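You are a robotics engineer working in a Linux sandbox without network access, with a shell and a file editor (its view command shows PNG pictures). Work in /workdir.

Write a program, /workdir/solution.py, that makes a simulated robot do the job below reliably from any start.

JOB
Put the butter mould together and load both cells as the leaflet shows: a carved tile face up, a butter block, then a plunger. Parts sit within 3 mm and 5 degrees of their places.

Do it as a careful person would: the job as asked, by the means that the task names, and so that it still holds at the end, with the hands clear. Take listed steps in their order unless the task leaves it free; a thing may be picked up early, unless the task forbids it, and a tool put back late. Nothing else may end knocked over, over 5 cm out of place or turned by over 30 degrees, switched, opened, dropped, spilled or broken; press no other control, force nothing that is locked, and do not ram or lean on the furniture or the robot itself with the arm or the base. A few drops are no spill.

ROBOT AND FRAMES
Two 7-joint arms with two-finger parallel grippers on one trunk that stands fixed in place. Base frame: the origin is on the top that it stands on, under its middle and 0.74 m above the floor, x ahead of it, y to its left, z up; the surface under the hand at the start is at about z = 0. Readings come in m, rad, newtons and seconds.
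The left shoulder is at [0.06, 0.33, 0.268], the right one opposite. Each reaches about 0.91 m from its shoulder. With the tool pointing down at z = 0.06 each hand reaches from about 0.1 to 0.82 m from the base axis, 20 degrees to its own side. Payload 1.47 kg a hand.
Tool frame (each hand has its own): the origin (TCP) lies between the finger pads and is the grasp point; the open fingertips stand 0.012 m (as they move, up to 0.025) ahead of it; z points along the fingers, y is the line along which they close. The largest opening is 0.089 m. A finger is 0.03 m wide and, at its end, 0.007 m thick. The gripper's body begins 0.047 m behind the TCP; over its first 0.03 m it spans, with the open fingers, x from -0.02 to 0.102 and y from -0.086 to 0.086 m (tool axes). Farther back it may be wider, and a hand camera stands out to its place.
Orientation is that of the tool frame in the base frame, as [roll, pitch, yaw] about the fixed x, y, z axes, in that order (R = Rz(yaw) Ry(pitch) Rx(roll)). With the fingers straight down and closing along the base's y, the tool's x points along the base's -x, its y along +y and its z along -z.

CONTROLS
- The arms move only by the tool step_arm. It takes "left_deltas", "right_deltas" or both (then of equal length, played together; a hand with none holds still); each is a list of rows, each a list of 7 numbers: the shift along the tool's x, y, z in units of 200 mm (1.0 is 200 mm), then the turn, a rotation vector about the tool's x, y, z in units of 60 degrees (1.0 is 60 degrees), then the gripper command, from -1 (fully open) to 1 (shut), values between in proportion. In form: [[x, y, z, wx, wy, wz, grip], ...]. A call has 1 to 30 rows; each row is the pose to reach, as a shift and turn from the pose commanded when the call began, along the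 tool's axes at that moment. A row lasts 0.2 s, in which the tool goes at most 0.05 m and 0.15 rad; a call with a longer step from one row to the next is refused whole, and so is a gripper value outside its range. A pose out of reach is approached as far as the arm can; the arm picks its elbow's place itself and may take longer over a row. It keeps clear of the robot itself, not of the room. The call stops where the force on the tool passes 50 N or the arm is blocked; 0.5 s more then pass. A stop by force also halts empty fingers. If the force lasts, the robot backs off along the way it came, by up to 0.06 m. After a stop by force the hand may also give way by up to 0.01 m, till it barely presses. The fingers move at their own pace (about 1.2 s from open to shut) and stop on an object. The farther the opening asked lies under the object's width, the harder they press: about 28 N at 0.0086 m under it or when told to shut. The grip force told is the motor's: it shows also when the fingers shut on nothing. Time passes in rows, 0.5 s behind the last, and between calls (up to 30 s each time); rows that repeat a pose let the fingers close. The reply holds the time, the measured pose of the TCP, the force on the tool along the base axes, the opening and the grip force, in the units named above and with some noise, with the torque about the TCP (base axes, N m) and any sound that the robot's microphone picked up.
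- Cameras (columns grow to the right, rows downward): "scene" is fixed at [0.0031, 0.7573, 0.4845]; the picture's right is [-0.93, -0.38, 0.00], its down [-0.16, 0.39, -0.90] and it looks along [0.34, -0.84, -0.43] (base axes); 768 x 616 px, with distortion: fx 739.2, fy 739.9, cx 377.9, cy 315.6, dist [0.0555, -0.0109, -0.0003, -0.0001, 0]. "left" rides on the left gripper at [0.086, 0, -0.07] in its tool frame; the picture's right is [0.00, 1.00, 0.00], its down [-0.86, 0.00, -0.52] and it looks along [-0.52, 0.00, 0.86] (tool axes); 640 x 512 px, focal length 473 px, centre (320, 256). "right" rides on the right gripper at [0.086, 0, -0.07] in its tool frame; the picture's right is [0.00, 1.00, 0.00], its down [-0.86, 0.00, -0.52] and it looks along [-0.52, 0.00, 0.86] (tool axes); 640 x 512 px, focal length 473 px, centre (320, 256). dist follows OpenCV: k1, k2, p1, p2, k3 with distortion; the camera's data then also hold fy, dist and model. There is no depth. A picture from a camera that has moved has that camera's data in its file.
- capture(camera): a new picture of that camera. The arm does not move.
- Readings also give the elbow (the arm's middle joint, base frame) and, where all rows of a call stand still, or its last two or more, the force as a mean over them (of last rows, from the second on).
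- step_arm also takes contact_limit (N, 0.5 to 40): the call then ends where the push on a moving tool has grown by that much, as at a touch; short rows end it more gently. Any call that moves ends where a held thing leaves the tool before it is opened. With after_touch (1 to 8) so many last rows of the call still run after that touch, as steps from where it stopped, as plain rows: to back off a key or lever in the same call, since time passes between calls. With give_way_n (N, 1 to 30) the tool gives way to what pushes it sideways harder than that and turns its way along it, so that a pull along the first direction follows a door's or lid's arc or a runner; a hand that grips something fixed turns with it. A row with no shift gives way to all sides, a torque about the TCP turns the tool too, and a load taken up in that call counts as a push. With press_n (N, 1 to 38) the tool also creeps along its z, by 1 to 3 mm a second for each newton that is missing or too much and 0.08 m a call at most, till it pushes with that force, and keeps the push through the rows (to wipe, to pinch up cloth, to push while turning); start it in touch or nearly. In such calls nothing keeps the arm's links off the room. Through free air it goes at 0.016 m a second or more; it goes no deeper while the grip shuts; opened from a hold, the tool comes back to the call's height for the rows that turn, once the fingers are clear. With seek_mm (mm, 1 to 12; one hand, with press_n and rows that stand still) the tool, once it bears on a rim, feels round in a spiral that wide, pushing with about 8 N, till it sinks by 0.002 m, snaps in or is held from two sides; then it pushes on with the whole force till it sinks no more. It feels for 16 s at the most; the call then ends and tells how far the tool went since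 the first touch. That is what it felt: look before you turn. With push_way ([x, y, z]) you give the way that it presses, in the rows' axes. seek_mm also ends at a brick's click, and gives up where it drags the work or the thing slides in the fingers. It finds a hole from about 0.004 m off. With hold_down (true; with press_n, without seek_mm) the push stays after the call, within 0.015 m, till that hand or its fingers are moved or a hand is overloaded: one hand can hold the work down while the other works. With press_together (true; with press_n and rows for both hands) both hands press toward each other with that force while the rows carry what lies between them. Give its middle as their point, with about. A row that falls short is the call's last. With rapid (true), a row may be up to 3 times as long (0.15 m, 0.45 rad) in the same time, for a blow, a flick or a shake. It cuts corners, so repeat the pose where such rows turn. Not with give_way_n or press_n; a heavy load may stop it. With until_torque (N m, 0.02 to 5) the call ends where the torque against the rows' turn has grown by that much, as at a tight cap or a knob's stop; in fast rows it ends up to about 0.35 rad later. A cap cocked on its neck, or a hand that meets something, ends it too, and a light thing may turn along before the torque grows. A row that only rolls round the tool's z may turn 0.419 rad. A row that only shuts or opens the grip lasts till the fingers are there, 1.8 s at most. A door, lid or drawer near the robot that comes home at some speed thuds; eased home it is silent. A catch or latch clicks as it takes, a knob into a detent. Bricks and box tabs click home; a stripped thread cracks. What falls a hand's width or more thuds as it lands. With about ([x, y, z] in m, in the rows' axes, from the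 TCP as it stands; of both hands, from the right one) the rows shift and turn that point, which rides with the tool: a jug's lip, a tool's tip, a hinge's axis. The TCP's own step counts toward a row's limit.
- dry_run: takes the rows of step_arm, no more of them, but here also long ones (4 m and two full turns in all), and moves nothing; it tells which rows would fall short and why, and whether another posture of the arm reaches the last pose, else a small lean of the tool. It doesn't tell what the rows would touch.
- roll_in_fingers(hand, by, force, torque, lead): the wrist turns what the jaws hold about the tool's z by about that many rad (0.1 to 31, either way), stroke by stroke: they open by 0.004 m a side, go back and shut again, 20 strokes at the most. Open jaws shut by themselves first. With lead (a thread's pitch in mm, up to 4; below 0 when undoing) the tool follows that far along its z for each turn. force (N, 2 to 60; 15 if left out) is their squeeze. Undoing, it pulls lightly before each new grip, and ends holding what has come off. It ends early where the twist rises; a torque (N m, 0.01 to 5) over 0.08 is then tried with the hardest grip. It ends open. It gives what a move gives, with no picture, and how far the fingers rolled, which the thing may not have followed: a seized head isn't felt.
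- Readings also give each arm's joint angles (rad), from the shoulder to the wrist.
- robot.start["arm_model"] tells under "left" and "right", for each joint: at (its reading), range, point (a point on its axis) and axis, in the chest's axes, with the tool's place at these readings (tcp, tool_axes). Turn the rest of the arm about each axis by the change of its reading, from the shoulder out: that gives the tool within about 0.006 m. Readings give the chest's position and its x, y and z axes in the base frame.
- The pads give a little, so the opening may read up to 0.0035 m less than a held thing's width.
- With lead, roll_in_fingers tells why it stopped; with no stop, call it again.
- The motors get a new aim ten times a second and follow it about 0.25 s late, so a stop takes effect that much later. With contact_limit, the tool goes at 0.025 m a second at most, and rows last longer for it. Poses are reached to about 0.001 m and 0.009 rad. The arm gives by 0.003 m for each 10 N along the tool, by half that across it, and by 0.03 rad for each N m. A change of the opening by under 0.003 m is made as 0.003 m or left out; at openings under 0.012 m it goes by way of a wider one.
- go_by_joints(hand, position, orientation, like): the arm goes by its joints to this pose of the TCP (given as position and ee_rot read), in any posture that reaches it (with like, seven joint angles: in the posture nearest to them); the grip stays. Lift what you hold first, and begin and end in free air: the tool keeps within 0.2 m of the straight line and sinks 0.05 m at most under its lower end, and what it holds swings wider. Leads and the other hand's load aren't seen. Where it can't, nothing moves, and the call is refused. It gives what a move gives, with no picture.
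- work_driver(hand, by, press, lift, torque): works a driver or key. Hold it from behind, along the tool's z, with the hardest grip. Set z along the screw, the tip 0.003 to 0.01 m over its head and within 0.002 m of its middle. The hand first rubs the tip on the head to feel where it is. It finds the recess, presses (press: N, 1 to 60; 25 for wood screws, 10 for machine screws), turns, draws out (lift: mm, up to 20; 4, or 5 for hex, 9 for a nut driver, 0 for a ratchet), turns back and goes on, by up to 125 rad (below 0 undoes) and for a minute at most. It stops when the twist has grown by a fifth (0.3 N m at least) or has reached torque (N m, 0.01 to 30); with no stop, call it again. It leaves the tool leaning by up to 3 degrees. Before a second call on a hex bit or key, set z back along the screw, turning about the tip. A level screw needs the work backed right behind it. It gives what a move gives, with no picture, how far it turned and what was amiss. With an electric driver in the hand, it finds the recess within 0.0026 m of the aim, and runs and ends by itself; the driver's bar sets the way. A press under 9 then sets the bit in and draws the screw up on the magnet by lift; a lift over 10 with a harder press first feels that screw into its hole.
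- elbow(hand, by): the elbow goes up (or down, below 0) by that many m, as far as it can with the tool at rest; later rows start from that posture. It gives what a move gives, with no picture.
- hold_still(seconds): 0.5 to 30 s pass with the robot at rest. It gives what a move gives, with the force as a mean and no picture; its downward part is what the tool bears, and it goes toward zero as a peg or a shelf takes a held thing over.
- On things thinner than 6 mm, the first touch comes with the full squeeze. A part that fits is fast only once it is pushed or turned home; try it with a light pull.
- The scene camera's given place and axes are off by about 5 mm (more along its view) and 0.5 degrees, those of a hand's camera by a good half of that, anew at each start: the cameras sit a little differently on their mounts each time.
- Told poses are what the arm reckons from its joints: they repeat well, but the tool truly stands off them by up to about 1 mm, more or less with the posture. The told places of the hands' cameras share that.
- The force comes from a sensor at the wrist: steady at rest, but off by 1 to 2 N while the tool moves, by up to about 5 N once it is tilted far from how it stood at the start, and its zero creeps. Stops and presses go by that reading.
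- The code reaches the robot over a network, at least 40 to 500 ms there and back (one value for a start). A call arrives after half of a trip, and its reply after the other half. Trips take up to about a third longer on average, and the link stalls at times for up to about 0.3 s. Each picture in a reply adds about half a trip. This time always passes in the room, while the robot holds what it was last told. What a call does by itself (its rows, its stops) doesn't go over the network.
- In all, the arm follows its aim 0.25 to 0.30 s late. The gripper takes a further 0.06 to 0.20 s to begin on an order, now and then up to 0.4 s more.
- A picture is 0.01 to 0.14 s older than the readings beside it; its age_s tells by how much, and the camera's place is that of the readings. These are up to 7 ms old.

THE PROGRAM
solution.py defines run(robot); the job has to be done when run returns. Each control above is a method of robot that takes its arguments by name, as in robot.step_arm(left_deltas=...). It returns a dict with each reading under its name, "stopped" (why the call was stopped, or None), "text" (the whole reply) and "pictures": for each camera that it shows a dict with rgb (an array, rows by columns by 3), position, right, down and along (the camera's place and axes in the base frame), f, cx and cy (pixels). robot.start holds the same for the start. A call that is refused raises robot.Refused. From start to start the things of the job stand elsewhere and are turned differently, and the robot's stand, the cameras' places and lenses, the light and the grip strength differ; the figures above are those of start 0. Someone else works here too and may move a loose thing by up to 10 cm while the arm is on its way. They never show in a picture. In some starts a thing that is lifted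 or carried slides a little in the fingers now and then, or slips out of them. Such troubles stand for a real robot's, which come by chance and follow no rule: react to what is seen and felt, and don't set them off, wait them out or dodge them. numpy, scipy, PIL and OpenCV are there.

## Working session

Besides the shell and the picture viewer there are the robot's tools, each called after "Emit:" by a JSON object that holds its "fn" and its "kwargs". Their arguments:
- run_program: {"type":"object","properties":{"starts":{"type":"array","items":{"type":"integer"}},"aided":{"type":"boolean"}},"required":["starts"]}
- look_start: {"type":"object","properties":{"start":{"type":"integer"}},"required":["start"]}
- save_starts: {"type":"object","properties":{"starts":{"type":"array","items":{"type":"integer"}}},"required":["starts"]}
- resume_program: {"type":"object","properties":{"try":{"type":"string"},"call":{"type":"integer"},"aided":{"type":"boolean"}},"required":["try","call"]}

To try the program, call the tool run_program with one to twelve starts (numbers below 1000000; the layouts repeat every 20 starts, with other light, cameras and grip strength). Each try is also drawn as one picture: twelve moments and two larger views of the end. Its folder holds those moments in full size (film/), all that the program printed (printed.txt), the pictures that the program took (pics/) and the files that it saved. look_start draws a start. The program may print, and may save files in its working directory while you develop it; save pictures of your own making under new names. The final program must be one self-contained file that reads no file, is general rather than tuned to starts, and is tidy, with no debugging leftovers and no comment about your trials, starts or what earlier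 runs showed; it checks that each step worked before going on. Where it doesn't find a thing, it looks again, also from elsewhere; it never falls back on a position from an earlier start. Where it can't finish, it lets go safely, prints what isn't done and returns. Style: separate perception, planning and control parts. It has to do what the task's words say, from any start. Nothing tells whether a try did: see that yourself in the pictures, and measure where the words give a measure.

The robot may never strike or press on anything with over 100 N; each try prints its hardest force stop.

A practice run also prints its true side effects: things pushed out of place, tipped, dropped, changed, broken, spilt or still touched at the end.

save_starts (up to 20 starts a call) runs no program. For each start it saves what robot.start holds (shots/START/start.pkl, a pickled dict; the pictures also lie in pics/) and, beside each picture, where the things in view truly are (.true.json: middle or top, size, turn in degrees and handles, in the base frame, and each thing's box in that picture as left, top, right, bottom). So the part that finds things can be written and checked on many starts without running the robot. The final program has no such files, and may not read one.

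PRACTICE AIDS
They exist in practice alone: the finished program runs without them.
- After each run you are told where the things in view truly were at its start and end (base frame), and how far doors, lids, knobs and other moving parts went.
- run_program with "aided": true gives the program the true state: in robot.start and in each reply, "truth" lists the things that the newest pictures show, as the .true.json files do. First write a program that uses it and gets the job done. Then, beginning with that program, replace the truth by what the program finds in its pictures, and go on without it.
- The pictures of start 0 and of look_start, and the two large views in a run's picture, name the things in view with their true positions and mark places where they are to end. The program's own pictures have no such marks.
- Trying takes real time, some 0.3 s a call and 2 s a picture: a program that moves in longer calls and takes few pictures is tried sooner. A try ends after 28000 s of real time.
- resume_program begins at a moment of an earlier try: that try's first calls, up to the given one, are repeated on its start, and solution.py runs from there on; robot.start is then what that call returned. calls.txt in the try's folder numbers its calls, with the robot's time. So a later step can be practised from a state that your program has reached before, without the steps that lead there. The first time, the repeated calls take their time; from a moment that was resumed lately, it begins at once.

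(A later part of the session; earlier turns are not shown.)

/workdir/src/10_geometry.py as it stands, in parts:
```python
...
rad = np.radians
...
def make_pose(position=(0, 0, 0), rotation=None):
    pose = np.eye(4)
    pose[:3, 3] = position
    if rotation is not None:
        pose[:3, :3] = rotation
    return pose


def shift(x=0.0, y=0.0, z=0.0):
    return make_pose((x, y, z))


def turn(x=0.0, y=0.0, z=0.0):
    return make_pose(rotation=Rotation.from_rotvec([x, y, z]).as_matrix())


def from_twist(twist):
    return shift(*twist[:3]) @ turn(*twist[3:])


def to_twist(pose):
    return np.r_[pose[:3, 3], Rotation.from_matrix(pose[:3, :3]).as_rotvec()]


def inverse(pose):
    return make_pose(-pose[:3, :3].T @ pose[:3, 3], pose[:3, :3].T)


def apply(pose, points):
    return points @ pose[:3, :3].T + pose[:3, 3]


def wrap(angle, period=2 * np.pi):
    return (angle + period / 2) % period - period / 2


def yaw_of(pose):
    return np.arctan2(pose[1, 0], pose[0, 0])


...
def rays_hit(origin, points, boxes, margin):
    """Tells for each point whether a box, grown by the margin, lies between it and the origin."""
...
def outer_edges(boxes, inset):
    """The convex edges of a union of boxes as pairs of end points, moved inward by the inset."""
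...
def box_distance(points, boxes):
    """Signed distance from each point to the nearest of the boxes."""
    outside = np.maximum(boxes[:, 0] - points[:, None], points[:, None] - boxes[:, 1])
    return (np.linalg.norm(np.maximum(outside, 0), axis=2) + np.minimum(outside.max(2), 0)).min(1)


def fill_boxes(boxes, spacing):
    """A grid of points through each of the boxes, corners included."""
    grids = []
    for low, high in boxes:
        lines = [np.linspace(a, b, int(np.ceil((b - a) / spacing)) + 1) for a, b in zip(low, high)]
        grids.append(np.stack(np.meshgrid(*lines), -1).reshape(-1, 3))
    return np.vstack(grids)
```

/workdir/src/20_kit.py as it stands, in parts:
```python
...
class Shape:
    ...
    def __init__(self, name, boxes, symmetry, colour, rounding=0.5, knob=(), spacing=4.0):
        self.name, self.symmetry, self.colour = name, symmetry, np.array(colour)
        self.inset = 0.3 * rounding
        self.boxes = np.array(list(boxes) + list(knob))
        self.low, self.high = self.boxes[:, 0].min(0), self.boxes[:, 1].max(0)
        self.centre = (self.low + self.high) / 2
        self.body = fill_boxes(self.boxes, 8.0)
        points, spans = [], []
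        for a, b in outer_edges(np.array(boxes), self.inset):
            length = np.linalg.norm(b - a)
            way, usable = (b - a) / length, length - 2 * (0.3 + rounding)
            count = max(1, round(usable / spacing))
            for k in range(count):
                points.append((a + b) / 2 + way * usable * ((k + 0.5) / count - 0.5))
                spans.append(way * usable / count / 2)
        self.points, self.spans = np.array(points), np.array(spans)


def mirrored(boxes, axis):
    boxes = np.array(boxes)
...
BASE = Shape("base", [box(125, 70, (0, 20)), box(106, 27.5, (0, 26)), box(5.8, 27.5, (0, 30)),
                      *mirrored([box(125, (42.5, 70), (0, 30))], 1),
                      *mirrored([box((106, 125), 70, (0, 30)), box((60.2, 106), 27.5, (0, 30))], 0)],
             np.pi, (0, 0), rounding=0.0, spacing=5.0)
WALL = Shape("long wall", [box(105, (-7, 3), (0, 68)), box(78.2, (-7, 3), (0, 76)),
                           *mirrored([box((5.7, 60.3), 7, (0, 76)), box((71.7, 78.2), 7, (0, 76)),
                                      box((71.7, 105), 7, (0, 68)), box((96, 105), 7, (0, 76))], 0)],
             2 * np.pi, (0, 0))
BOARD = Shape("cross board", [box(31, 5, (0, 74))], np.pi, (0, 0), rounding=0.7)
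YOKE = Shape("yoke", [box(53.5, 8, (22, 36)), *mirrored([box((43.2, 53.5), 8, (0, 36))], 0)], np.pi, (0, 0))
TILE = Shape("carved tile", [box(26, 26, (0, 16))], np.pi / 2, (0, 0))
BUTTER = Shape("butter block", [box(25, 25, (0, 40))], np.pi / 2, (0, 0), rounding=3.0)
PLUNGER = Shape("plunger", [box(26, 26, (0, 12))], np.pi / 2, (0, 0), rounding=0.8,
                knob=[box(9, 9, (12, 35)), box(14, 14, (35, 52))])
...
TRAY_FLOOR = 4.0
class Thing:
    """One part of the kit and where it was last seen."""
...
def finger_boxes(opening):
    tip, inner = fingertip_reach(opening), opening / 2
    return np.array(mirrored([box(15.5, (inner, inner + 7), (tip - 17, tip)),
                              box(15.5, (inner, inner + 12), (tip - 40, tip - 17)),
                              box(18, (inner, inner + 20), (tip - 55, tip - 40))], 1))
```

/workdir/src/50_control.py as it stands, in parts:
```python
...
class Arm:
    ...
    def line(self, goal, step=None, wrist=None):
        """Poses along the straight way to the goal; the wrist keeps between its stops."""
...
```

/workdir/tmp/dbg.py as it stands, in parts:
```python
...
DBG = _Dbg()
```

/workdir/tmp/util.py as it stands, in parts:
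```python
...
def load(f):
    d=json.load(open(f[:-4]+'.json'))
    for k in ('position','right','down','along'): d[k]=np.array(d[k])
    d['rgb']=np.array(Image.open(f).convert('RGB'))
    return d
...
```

View /workdir/tmp/m1.png

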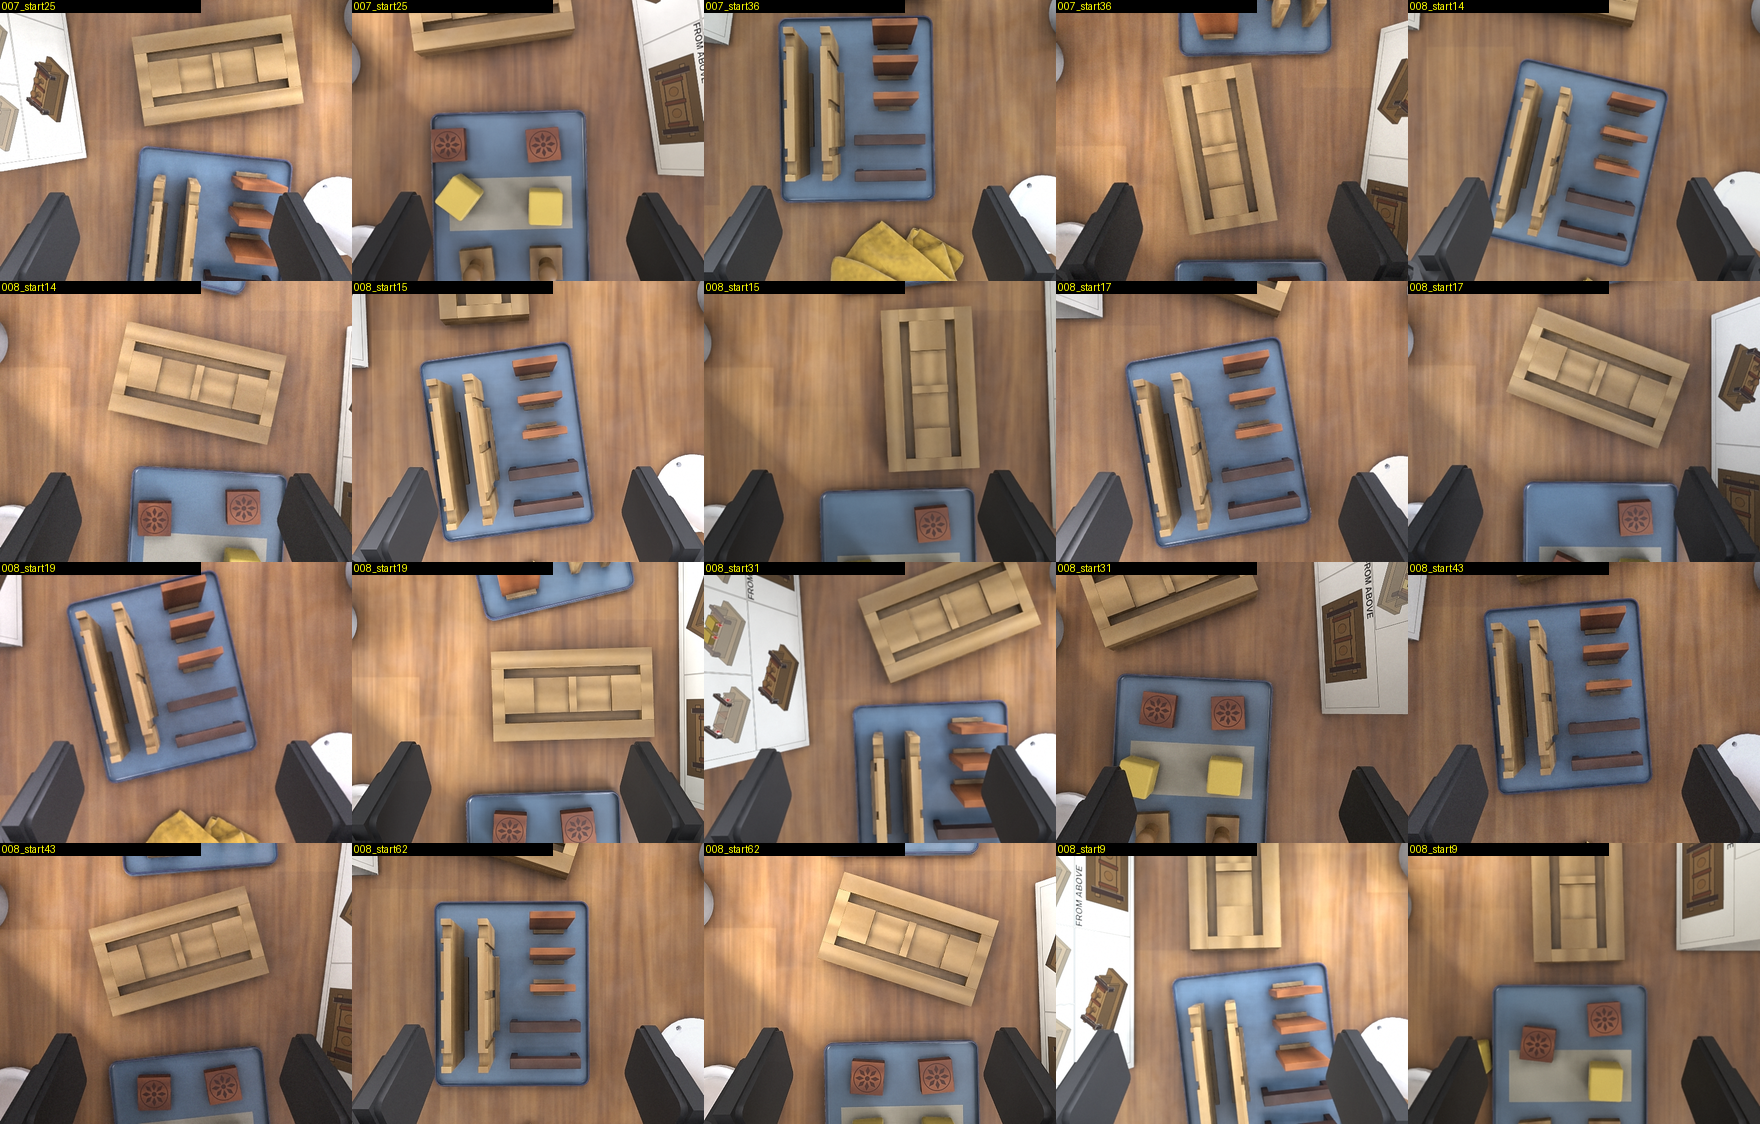

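```bash
cd /workdir; python3 - <<'E'
s=open('src/20_kit.py').read()
s=s.replace('''        points, spans = [], []
        for a, b in outer_edges(np.array(boxes), self.inset):''','''        points, spans, edge_of = [], [], []
        for edge, (a, b) in enumerate(outer_edges(np.array(boxes), self.inset)):''')
s=s.replace('''                spans.append(way * usable / count / 2)
        self.points, self.spans = np.array(points), np.array(spans)''','''                spans.append(way * usable / count / 2)
                edge_of.append(edge)
        self.points, self.spans, self.edge_of = np.array(points), np.array(spans), np.array(edge_of)
        inner = np.array(boxes) + [[1.5], [-1.5]]
        self.inner = fill_boxes(inner, 6.0)''')
open('src/20_kit.py','w').write(s)
E
cat > src/30_perception.py <<'E'


# ---------------------------------------------------------------- perception

def camera_pose(data):
    axes = np.array([data["right"], data["down"], data["along"]], float).T
    return make_pose(1000 * np.array(data["position"]), Rotation.from_matrix(axes).as_matrix())


def chroma(rgb):
    """Hue-like and saturation-like coordinates that do not change with brightness."""
    logs = np.log(rgb + 8.0)
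    return np.stack([logs[..., 0] - logs[..., 1], logs[..., 1] - logs[..., 2]], -1)


class Camera:
    """A hand's camera: its place on the tool as told, and as calibrated."""

    def __init__(self, data, tool):
        self.told_mount = inverse(tool) @ camera_pose(data)
        self.mount = self.told_mount


class Picture:
    """One picture of a hand's camera, with the pose and opening of the hand that took it."""

    def __init__(self, data, camera, opening):
        self.camera, self.opening = camera, opening
        self.tool = camera_pose(data) @ inverse(camera.told_mount)
        self.focal = data["f"]
        self.centre = np.array([data["cx"], data["cy"]]) - 0.5
        self.image = cv2.GaussianBlur(np.asarray(data["rgb"], np.float32), (0, 0), 0.7)
        self.size = np.array(self.image.shape[1::-1])

    @property
    def pose(self):
        return self.tool @ self.camera.mount

    def project(self, points):
        seen = apply(inverse(self.pose), points)
        return seen[..., :2] / np.maximum(seen[..., 2:], 1.0) * self.focal + self.centre

    def on_plane(self, pixels, height):
        rays = np.c_[(pixels - self.centre) / self.focal, np.ones(len(pixels))] @ self.pose[:3, :3].T
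        eye = self.pose[:3, 3]
        return eye + rays * ((height - eye[2]) / np.minimum(rays[:, 2], -0.3))[:, None]

    def sample(self, pixels, image=None, interpolation=cv2.INTER_LINEAR):
        grid = np.ascontiguousarray(pixels, np.float32).reshape(len(pixels), -1, 2)
        values = cv2.remap(self.image if image is None else image, grid, None, interpolation,
                           borderMode=cv2.BORDER_REPLICATE)
        return values.reshape(*pixels.shape[:-1], -1)

    def shows(self, points, others=()):
        """Which points lie in the frame and are hidden neither by the fingers nor by the other things."""
        pixels = self.project(points)
        clear = ((pixels > 6) & (pixels < self.size - 7)).all(1)
        screens = [(self.tool, finger_boxes(self.opening), 1.0)]
        screens += [(other.pose, other.shape.boxes, 0.5) for other in others]
        for pose, boxes, margin in screens:
            if clear.any():
                local = inverse(pose)
                clear[clear] = ~rays_hit(apply(local, self.pose[:3, 3]), apply(local, points[clear]), boxes, margin)
        return clear

    def visible_edges(self, shape, pose, others):
        """The edge pieces in sight, without those that stand on something, where shade blurs them."""
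        points = apply(pose, shape.points)
        clear = self.shows(points, others)
        eye = apply(inverse(pose), self.pose[:3, 3])
        clear &= ~rays_hit(eye, shape.points, shape.boxes, -shape.inset - 0.05)
        clear &= points[:, 2] > TRAY_FLOOR + 3
        return np.flatnonzero(clear)

    def find_edges(self, points, spans, reach):
        """For each edge piece, the likeliest step in colour across it: offset, normal and contrast."""
        pixels = self.project(points)
        along = self.project(points + spans) - pixels
        normals = along[:, ::-1] * [-1, 1] / (np.linalg.norm(along, axis=1, keepdims=True) + 1e-9)
        offsets = np.arange(-reach - 1, reach + 1.01, 0.5)
        grid = (pixels[:, None, None] + normals[:, None, None] * offsets[:, None, None]
                + along[:, None, None] * np.linspace(-0.85, 0.85, 7)[:, None])
        profiles = self.sample(grid, interpolation=cv2.INTER_CUBIC).mean(2)
        steps = np.linalg.norm(profiles[:, 2:] - profiles[:, :-2], axis=2)
        before, here, after, offsets = steps[:, :-2], steps[:, 1:-1], steps[:, 2:], offsets[2:-2]
        merit = (here > before) * (here >= after) * np.minimum(here, 20) * np.exp(-(offsets / reach) ** 2)
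        best = np.arange(len(points)), merit.argmax(1)
        before, here, after = before[best], here[best], after[best]
        found = offsets[best[1]] + 0.25 * (before - after) / np.minimum(before - 2 * here + after, -1e-6)
        return np.clip(found, -reach, reach), normals, here * (merit[best] > 0)

    def colour_of(self, shape, pose, others=()):
        """The median colour where the picture shows the thing, or None."""
        points = apply(pose, shape.inner)
        points = points[points[:, 2] > points[:, 2].max() - 1.5]
        points = points[self.shows(points, others)]
        return np.median(self.sample(self.project(points)), 0) if len(points) > 3 else None


class Fit:
    """A fitted pose; support is the share of its edges in sight that the pictures bear out."""

    def __init__(self, pose, support=0.0, count=0):
        self.pose, self.support, self.count = pose, support, count


def fit_pose(pictures, shape, pose, others, frame, spread, reaches=(5, 3, 2, 2), prior=None, calibrate=False):
    """Fits a shape's edges to the pictures.

    The pose may leave the prior by about spread, a twist in the axes of frame.
    With calibrate, the mount of the pictures' camera is fitted along with it.
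    """
    prior = pose if prior is None else prior
    camera, local = pictures[0].camera, inverse(frame)
    mount_spread = np.r_[[3.0] * 3, [rad(0.35)] * 3] if calibrate else np.full(6, 1e-9)
    stiffness = 1 / np.r_[spread, mount_spread] ** 2
    for reach in reaches:
        rows, offsets, contrasts, weights, tolerances = [], [], [], [], []
        for picture in pictures:
            index = picture.visible_edges(shape, pose, others)
            if len(index) == 0:
                continue
            points = apply(pose, shape.points[index])
            offset, normal, contrast = picture.find_edges(points, shape.spans[index] @ pose[:3, :3].T, reach)
            seen = apply(inverse(picture.pose), points)
            scale = picture.focal / seen[:, 2]
            pull = scale[:, None] * np.c_[normal, -(normal * seen[:, :2]).sum(1) / seen[:, 2]]
            turned = pull @ (local @ picture.pose)[:3, :3].T
            rows.append(np.c_[turned, np.cross(apply(local, points), turned), -pull, -np.cross(seen, pull)])
            shared = np.bincount(shape.edge_of[index])[shape.edge_of[index]]
            blur = np.hypot(0.2, scale * (0.05 + 0.3 * shape.inset))
            weights.append(np.clip((contrast - 2) / 10, 0, 1) / (0.16 + shared * blur ** 2))
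            offsets.append(offset), contrasts.append(contrast), tolerances.append(0.5 + 2 * blur)
        if sum(map(len, offsets)) < 6:
            return Fit(pose)
        rows, offsets, contrasts, weights, tolerances = map(
            np.concatenate, (rows, offsets, contrasts, weights, tolerances))
        away = np.r_[to_twist(local @ pose @ inverse(prior) @ frame), np.zeros(6)]
        if calibrate:
            away[6:] = to_twist(inverse(camera.told_mount) @ camera.mount)
        step = np.zeros(12)
        for width in (reach, reach / 2, reach / 4, reach / 4):
            misses = (offsets - rows @ step) / np.maximum(width, 0.6 * tolerances)
            trust = weights / (1 + misses ** 2) ** 2
            step = np.linalg.solve(rows.T @ (rows * trust[:, None]) + np.diag(stiffness),
                                   rows.T @ (trust * offsets) - stiffness * away)
        pose = frame @ from_twist(step[:6]) @ local @ pose
        if calibrate:
            camera.mount = camera.mount @ from_twist(step[6:])
    agrees = np.abs(offsets - rows @ step) < tolerances
    return Fit(pose, float(np.mean(agrees * np.clip((contrasts - 2) / 5, 0, 1))), len(offsets))


def fit_resting(pictures, shape, pose, others, play=8.0, **options):
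    """Fits a thing that stands on something level: it may have slid and turned, but hardly tilted."""
    spread = [play, play, 2.0, rad(0.05), rad(0.05), rad(play)]
    return fit_pose(pictures, shape, pose, others, shift(*apply(pose, shape.centre)), spread, **options)
E
cat > tmp/ds.py <<'E'
import glob,pickle,sys,time
exec(''.join(open(f).read() for f in sorted(glob.glob('/workdir/src/[1-4]*.py'))))
from PIL import Image
np.set_printoptions(suppress=True,linewidth=200,precision=2)
NM={'mould base':BASE,'long mould wall':WALL,'cross board':BOARD,'mould yoke':YOKE,'carved tile':TILE,'butter block':BUTTER,'butter plunger':PLUNGER}
class Cam: pass
def loadp(f,cams=None):
    d=pickle.load(open(f,'rb')); d['rgb']=cv2.imdecode(d['rgb'],1)
    c=Cam(); c.told_mount=d['told_mount']; c.mount=d['mount']
    if cams is not None: c=cams.setdefault(d['side'],c)
    p=Picture(d,c,d['opening']); p.d=d; return p
def truth(ps):
    T={}
    for p in ps:
        for t in p.d['truth'] or []:
            if t['name'] in NM:
                s=NM[t['name']]; T[t['name'],tuple(t['centre'])]=Thing(s,shift(t['centre'][0]*1000,t['centre'][1]*1000,t['foot_top_z'][0]*1000)@turn(z=rad(t['yaw']+(90 if s in(BOARD,YOKE) else 0))))
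    return list(T.values())
def draw(p,things,s=1.0):
    im=cv2.resize(p.d['rgb'],None,fx=s,fy=s,interpolation=cv2.INTER_CUBIC)
    for t in things:
        i=p.visible_edges(t.shape,t.pose,[o for o in things if o is not t])
        if not len(i): continue
        P=apply(t.pose,t.shape.points[i]); S=t.shape.spans[i]@t.pose[:3,:3].T*.4
        for a,b in zip(p.project(P-S),p.project(P+S)): cv2.line(im,tuple((((a+.5)*s-.5)*16).astype(int)),tuple((((b+.5)*s-.5)*16).astype(int)),(0,255,255),1,cv2.LINE_AA,4)
    return im
E
cat > tmp/t1.py <<'E'
exec(open('/workdir/tmp/ds.py').read())
st={}
for r in sorted(glob.glob('runs/00[78]_*')):
    cams={};ps=[loadp(f,cams) for f in sorted(glob.glob(r+'/p*.pkl'))];th=truth(ps)
    for p in ps:
        for t in th:
            o=[x for x in th if x is not t]
            f=fit_resting([p],t.shape,t.pose,o,reaches=(7,5,3,2,2))
            if f.count<25: continue
            c=p.colour_of(t.shape,f.pose,o)
            if c is None: continue
            st.setdefault(t.shape.name,[]).append([f.support,f.count,*chroma(c),np.log(c.mean()/np.median(p.image.mean(2)))])
    print(r,len(th),[chroma(np.median(p.image[20:250:4,::4].reshape(-1,3),0)).round(2).tolist() for p in ps[3:]])
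for n,a in st.items():
    a=np.array(a); print(n,len(a),'\n',np.percentile(a,[0,10,50,90,100],axis=0).T[[0,2,3,4]].round(2).tolist())
E
time python3 tmp/t1.py
```

```text
runs/007_start25 14 [[0.20000000298023224, 0.1899999976158142], [0.1899999976158142, 0.20000000298023224], [0.23999999463558197, 0.20999999344348907]]
runs/007_start36 14 [[0.23000000417232513, 0.25999999046325684], [0.25999999046325684, 0.2800000011920929], [0.25999999046325684, 0.25999999046325684]]
runs/008_start14 14 [[0.23000000417232513, 0.28999999165534973], [0.20000000298023224, 0.20999999344348907], [0.23999999463558197, 0.25999999046325684]]
runs/008_start15 14 [[0.23000000417232513, 0.27000001072883606], [0.2199999988079071, 0.23999999463558197], [0.23000000417232513, 0.30000001192092896]]
runs/008_start17 14 [[0.23000000417232513, 0.25999999046325684], [0.1599999964237213, 0.20000000298023224], [0.20999999344348907, 0.23999999463558197]]
runs/008_start19 14 [[0.27000001072883606, 0.23999999463558197], [0.23999999463558197, 0.2199999988079071], [0.23000000417232513, 0.25999999046325684]]
runs/008_start31 14 [[0.2199999988079071, 0.17000000178813934], [0.1899999976158142, 0.1899999976158142], [0.25, 0.23000000417232513]]
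runs/008_start43 14 [[0.23999999463558197, 0.2800000011920929], [0.25999999046325684, 0.2199999988079071], [0.25, 0.27000001072883606]]
runs/008_start62 14 [[0.23999999463558197, 0.30000001192092896], [0.23000000417232513, 0.23999999463558197], [0.23999999463558197, 0.28999999165534973]]
runs/008_start9 14 [[0.20000000298023224, 0.1899999976158142], [0.1899999976158142, 0.25], [0.23999999463558197, 0.3100000023841858]]
plunger 42 
 [[0.51, 0.92, 1.0, 1.0, 1.0], [0.17, 0.19, 0.21, 0.23, 0.26], [0.24, 0.25, 0.28, 0.31, 0.34], [-0.15, -0.07, 0.06, 0.11, 0.14]]
long wall 54 
 [[0.38, 0.52, 0.9, 0.95, 0.97], [0.12, 0.15, 0.17, 0.2, 0.22], [0.11, 0.26, 0.28, 0.3, 0.32], [-0.12, 0.3, 0.36, 0.41, 0.43]]
cross board 63 
 [[0.46, 0.78, 0.95, 1.0, 1.0], [0.01, 0.36, 0.39, 0.41, 0.44], [-0.13, 0.24, 0.28, 0.3, 0.32], [-0.4, -0.0, 0.05, 0.1, 0.14]]
yoke 38 
 [[0.41, 0.86, 0.93, 0.97, 1.0], [0.14, 0.15, 0.18, 0.22, 0.25], [-0.01, 0.01, 0.02, 0.04, 0.05], [-0.45, -0.38, -0.34, -0.27, -0.22]]
base 34 
 [[0.93, 0.98, 0.99, 1.0, 1.0], [0.16, 0.16, 0.18, 0.21, 0.22], [0.23, 0.25, 0.28, 0.3, 0.31], [0.11, 0.17, 0.23, 0.29, 0.34]]
carved tile 54 
 [[0.6, 0.74, 0.97, 1.0, 1.0], [0.32, 0.35, 0.37, 0.39, 0.41], [0.08, 0.11, 0.14, 0.18, 0.2], [-0.44, -0.3, -0.17, -0.11, -0.01]]
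butter block 40 
 [[0.46, 0.76, 0.91, 1.0, 1.0], [0.03, 0.09, 0.12, 0.14, 0.16], [0.51, 0.53, 0.57, 0.62, 0.65], [0.36, 0.41, 0.47, 0.5, 0.54]]
real	0m9.383s
user	0m9.391s
sys	0m0.084s
```

```bash
cd /workdir; python3 - <<'E'
s=open('src/20_kit.py').read()
for a,b in [('np.pi, (0, 0), rounding=0.0','np.pi, (0.18, 0.28), rounding=0.0'),('2 * np.pi, (0, 0))','2 * np.pi, (0.17, 0.28))'),('np.pi, (0, 0), rounding=0.7','np.pi, (0.39, 0.28), rounding=0.7'),('0)], np.pi, (0, 0))','0)],\n             np.pi, (0.18, 0.02))'),('16))], np.pi / 2, (0, 0))','16))], np.pi / 2, (0.37, 0.14))'),('(0, 0), rounding=3.0','(0.12, 0.57), rounding=3.0'),('(0, 0), rounding=0.8','(0.21, 0.28), rounding=0.8')]:
    assert a in s,a
    s=s.replace(a,b)
s=s.replace('''        inner = np.array(boxes) + [[1.5], [-1.5]]
        self.inner = fill_boxes(inner, 6.0)''','''        self.inner = fill_boxes(np.array(boxes) + [[2.0], [-2.0]], 6.0)
        self.radius = np.linalg.norm(self.high - self.low) / 2

    def resting(self, rest, position, yaw):
        """The pose in which the part, turned to a rest, stands with its middle over the position."""
        turned = turn(z=yaw) @ rest @ shift(*-self.centre)
        return shift(*position) @ shift(z=-apply(turned, self.body)[:, 2].min()) @ turned''')
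open('src/20_kit.py','w').write(s)
E
cat >> src/30_perception.py <<'E'


def colour_match(shape, rgb):
    return np.exp(-((chroma(rgb) - shape.colour) ** 2).sum(-1) / (2 * 0.11 ** 2))


def edge_field(image, faint):
    """Edge directions as doubled angles, so that light-to-dark and dark-to-light agree."""
    gx, gy = (cv2.Sobel(image, cv2.CV_32F, dx, 1 - dx, scale=0.125) for dx in (1, 0))
    xx, xy, yy = (gx * gx).sum(2), (gx * gy).sum(2), (gy * gy).sum(2)
    return np.dstack([xx - yy, 2 * xy]) / (xx + yy + faint ** 2)[..., None]


def sweep_plane(picture, shape, rest, floor, most, cell=1.5):
    """Poses at which the outline and colour of a resting shape's top face show in the picture."""
    model = shape.resting(rest, (0, 0, floor), 0.0)
    points, spans = apply(model, shape.points), shape.spans @ model[:3, :3].T
    height = points[np.abs(spans[:, 2]) < 1e-6, 2].max()
    top = (points[:, 2] > height - 1) & (np.abs(spans[:, 2]) < 1e-6)
    points, lengthwise = points[top, :2], np.abs(spans[top, 0]) > 1e-6
    every = max(1, len(points) // 45)
    points, lengthwise = points[::every], lengthwise[::every]
    face = apply(model, shape.inner)
    face = face[np.abs(face[:, 2] - height + 2) < 1.5, :2]
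    face = face[np.linspace(0, len(face) - 1, 15).astype(int)]

    corners = picture.on_plane(np.array([[0, 0], [1, 0], [0, 1], [1, 1]]) * picture.size, height)[:, :2]
    low = np.maximum(corners.min(0), picture.pose[:2, 3] - 380)
    high = np.minimum(corners.max(0), picture.pose[:2, 3] + 380)
    xs, ys = np.meshgrid(np.arange(low[0], high[0], cell), np.arange(low[1], high[1], cell))
    pixels = picture.project(np.dstack([xs, ys, np.full_like(xs, height)]))
    framed = ((pixels > 2) & (pixels < picture.size - 3)).all(2)
    plan = picture.sample(pixels)
    margin = int(shape.radius / cell) + 2
    field = cv2.GaussianBlur(edge_field(plan, 3.0), (0, 0), 0.8) * framed[..., None]
    field = np.pad(field, [(margin, margin), (margin, margin), (0, 0)])
    colour = np.pad(colour_match(shape, plan) * framed, margin).astype(np.float32)

    def gather(image, offsets, signs):
        total = np.zeros(xs.shape, np.float32)
        for (i, j), sign in zip(np.rint(offsets / cell).astype(int) + margin, signs):
            (np.add if sign else np.subtract)(total, image[j:j + xs.shape[0], i:i + xs.shape[1]], out=total)
        return total / len(offsets)

    best, best_yaw = np.zeros(xs.shape), np.zeros(xs.shape)
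    period = shape.symmetry if rest[2, 2] > 0.99 else np.pi
    for yaw in np.arange(0, min(period, np.pi), min(4.0 / shape.radius, rad(5))):
        spin = turn(z=yaw)[:2, :2].T
        across = field @ np.float32([np.cos(2 * yaw), np.sin(2 * yaw)])
        score = gather(across, points @ spin, ~lengthwise) * gather(colour, face @ spin, np.ones(len(face)))
        best_yaw[score > best] = yaw
        best = np.maximum(best, score)
    peaks = np.argwhere((best == ndimage.maximum_filter(best, 9)) & (best > 0.15))
    peaks = sorted(map(tuple, peaks), key=lambda p: -best[p])[:most]
    flips = (0, np.pi) if period > np.pi or rest[2, 2] < 0.99 else (0,)
    return [shape.resting(rest, (xs[p], ys[p], floor), best_yaw[p] + flip) for p in peaks for flip in flips]


def overlap(a, b):
    """How deep two things reach into each other."""
    if np.linalg.norm(a.centre - b.centre) > a.shape.radius + b.shape.radius:
        return 0.0
    return max(-box_distance(apply(inverse(two.pose) @ one.pose, one.shape.inner), two.shape.boxes).min()
               for one, two in ((a, b), (b, a)))


def likeness(pictures, shape, fit, others):
    """How well a fit's edges and colour are borne out, from 0 to 1."""
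    colours = [picture.colour_of(shape, fit.pose, others) for picture in pictures]
    matches = [colour_match(shape, colour) for colour in colours if colour is not None]
    if not matches or fit.count < 0.2 * len(shape.points):
        return 0.0
    return fit.support * max(matches) ** 0.25


def detect(pictures, shape, known, count, rests=(np.eye(4),), floor=TRAY_FLOOR / 2):
    """Up to count things of a shape that the pictures show apart from the known things, best first."""
    found = []
    for picture, rest in itertools.product(pictures, rests):
        for pose in sweep_plane(picture, shape, rest, floor, 2 * count + 2):
            if any(overlap(Thing(shape, pose), other) > 1.5 for other in known):
                continue
            fit = fit_resting([picture], shape, pose, known, reaches=(4, 2.5, 2))
            if likeness([picture], shape, fit, known) > 0.5:
                fit = fit_resting(pictures, shape, fit.pose, known, reaches=(3, 2, 2))
                found.append((likeness(pictures, shape, fit, known), Thing(shape, fit.pose)))
    things = []
    for score, thing in sorted(found, key=lambda entry: -entry[0]):
        thing.score = score  #DBG
        if score > 0.6 and len(things) < count and all(overlap(thing, other) < 0 or overlap(thing, other) == 0 for other in things):
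            things.append(thing)
    return things
E
cat > tmp/t2.py <<'E'
exec(open('/workdir/tmp/ds.py').read())
for r in sorted(glob.glob('runs/00[78]_*'))[int(sys.argv[1])::2]:
    cams={};ps=[loadp(f,cams) for f in sorted(glob.glob(r+'/p*.pkl'))];th=truth(ps)
    t0=time.time(); known=[]; out=[]
    for s,n in ((BASE,1),(WALL,2),(BOARD,3),(YOKE,2),(TILE,2),(BUTTER,2),(PLUNGER,2)):
        side='left' if s in (WALL,BOARD,YOKE) or s is BASE and th[[t.shape for t in th].index(BASE)].pose[1,3]>-50 else 'right'
        F=detect([p for p in ps if p.d['side']==side],s,known,n+2)
        o=[]
        for f in F:
            e,t=min([(np.linalg.norm(t.centre-f.centre),t) for t in th if t.shape is s],key=lambda x:x[0])
            ey=np.degrees(wrap(yaw_of(f.pose)-yaw_of(t.pose),s.symmetry))
            o.append(f"{f.score:.2f}"+('' if e<7 and abs(ey)<3 else f'[X {e:.0f} {ey:.0f}]'))
        known+=F[:n]; out.append(s.name.split()[-1][:4]+' '+' '.join(o)+(' MISSING' if len(F)<n else ''))
    print(r[9:],f'{time.time()-t0:.0f}s',' | '.join(out))
E
export OMP_NUM_THREADS=1 OPENBLAS_NUM_THREADS=1; python3 tmp/t2.py 0 > tmp/o0 2>&1 & python3 tmp/t2.py 1 > tmp/o1 2>&1; wait; cat tmp/o0 tmp/o1
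```

```text
start25 5s base 0.98 | wall 0.93 0.91 | boar 0.96 0.93 0.90 | yoke 0.91 0.89 | tile 0.90 0.87 0.63[X 193 -4] | bloc 0.86 0.85 | plun 0.97 0.88 0.62[X 340 8]
start14 4s base 0.99 | wall 0.92[X 9 -0] 0.90[X 8 -0] | boar 0.96[X 8 -0] 0.95[X 9 -0] 0.84[X 8 -0] | yoke 0.96[X 8 -0] 0.94[X 8 -0] | tile 0.96 0.95 0.63[X 191 -4] | bloc 0.91 0.88 | plun 0.96 0.96
start17 5s base 0.97 | wall 0.90[X 8 0] 0.88[X 8 0] | boar 0.99[X 7 0] 0.85[X 8 -0] 0.76 | yoke 0.95[X 8 -0] 0.93[X 8 0] | tile 0.83 0.81 | bloc 0.98 0.88 | plun 0.98 0.97
start31 5s base 0.84 | wall 0.72 MISSING | boar 0.77 0.71 0.68 | yoke 0.91[X 8 1] 0.90 | tile 1.00[X 8 0] 0.96[X 9 0] | bloc 0.87[X 7 1] 0.74[X 8 -1] | plun 0.97[X 8 -0] 0.96[X 9 0] 0.63[X 335 12]
start62 5s base 0.99 | wall 0.82 0.79 | boar 0.99 0.98 0.77 | yoke 0.93 0.91 | tile 0.99 0.94 | bloc 0.98 0.96 | plun 1.00 0.99
start36 4s base 0.82 | wall 0.92 0.90 | boar 0.99 0.99 0.96 | yoke 0.95 0.92 | tile 0.93 0.90 | bloc 0.92 0.82 | plun 1.00 0.99
start15 5s base 0.97 | wall 0.74[X 7 -0] 0.73[X 7 -0] | boar 0.98 0.97 0.73 | yoke 0.94 0.92 | tile 0.97 0.83 | bloc 0.96 0.82 | plun 0.99 0.98 0.61[X 535 -7]
start19 5s base 0.99 | wall 0.79 0.77 | boar 0.87 0.86 0.86 | yoke 0.88 0.87 | tile 0.97 0.96 | bloc 0.94 0.90 | plun 1.00 0.98 0.72[X 502 -6]
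start43 5s base 0.98 | wall 0.91 0.88 | boar 0.96 0.96 0.93 | yoke 0.95 0.85 | tile 0.96 0.96 0.68[X 192 -4] | bloc 0.91 0.88 | plun 0.99 0.99
start9 5s base 0.98 | wall 0.94 0.85 | boar 0.94 0.91 0.87 | yoke 0.93 0.83 | tile 0.98 0.93 | bloc 0.82 0.81 | plun 0.96 0.95
```

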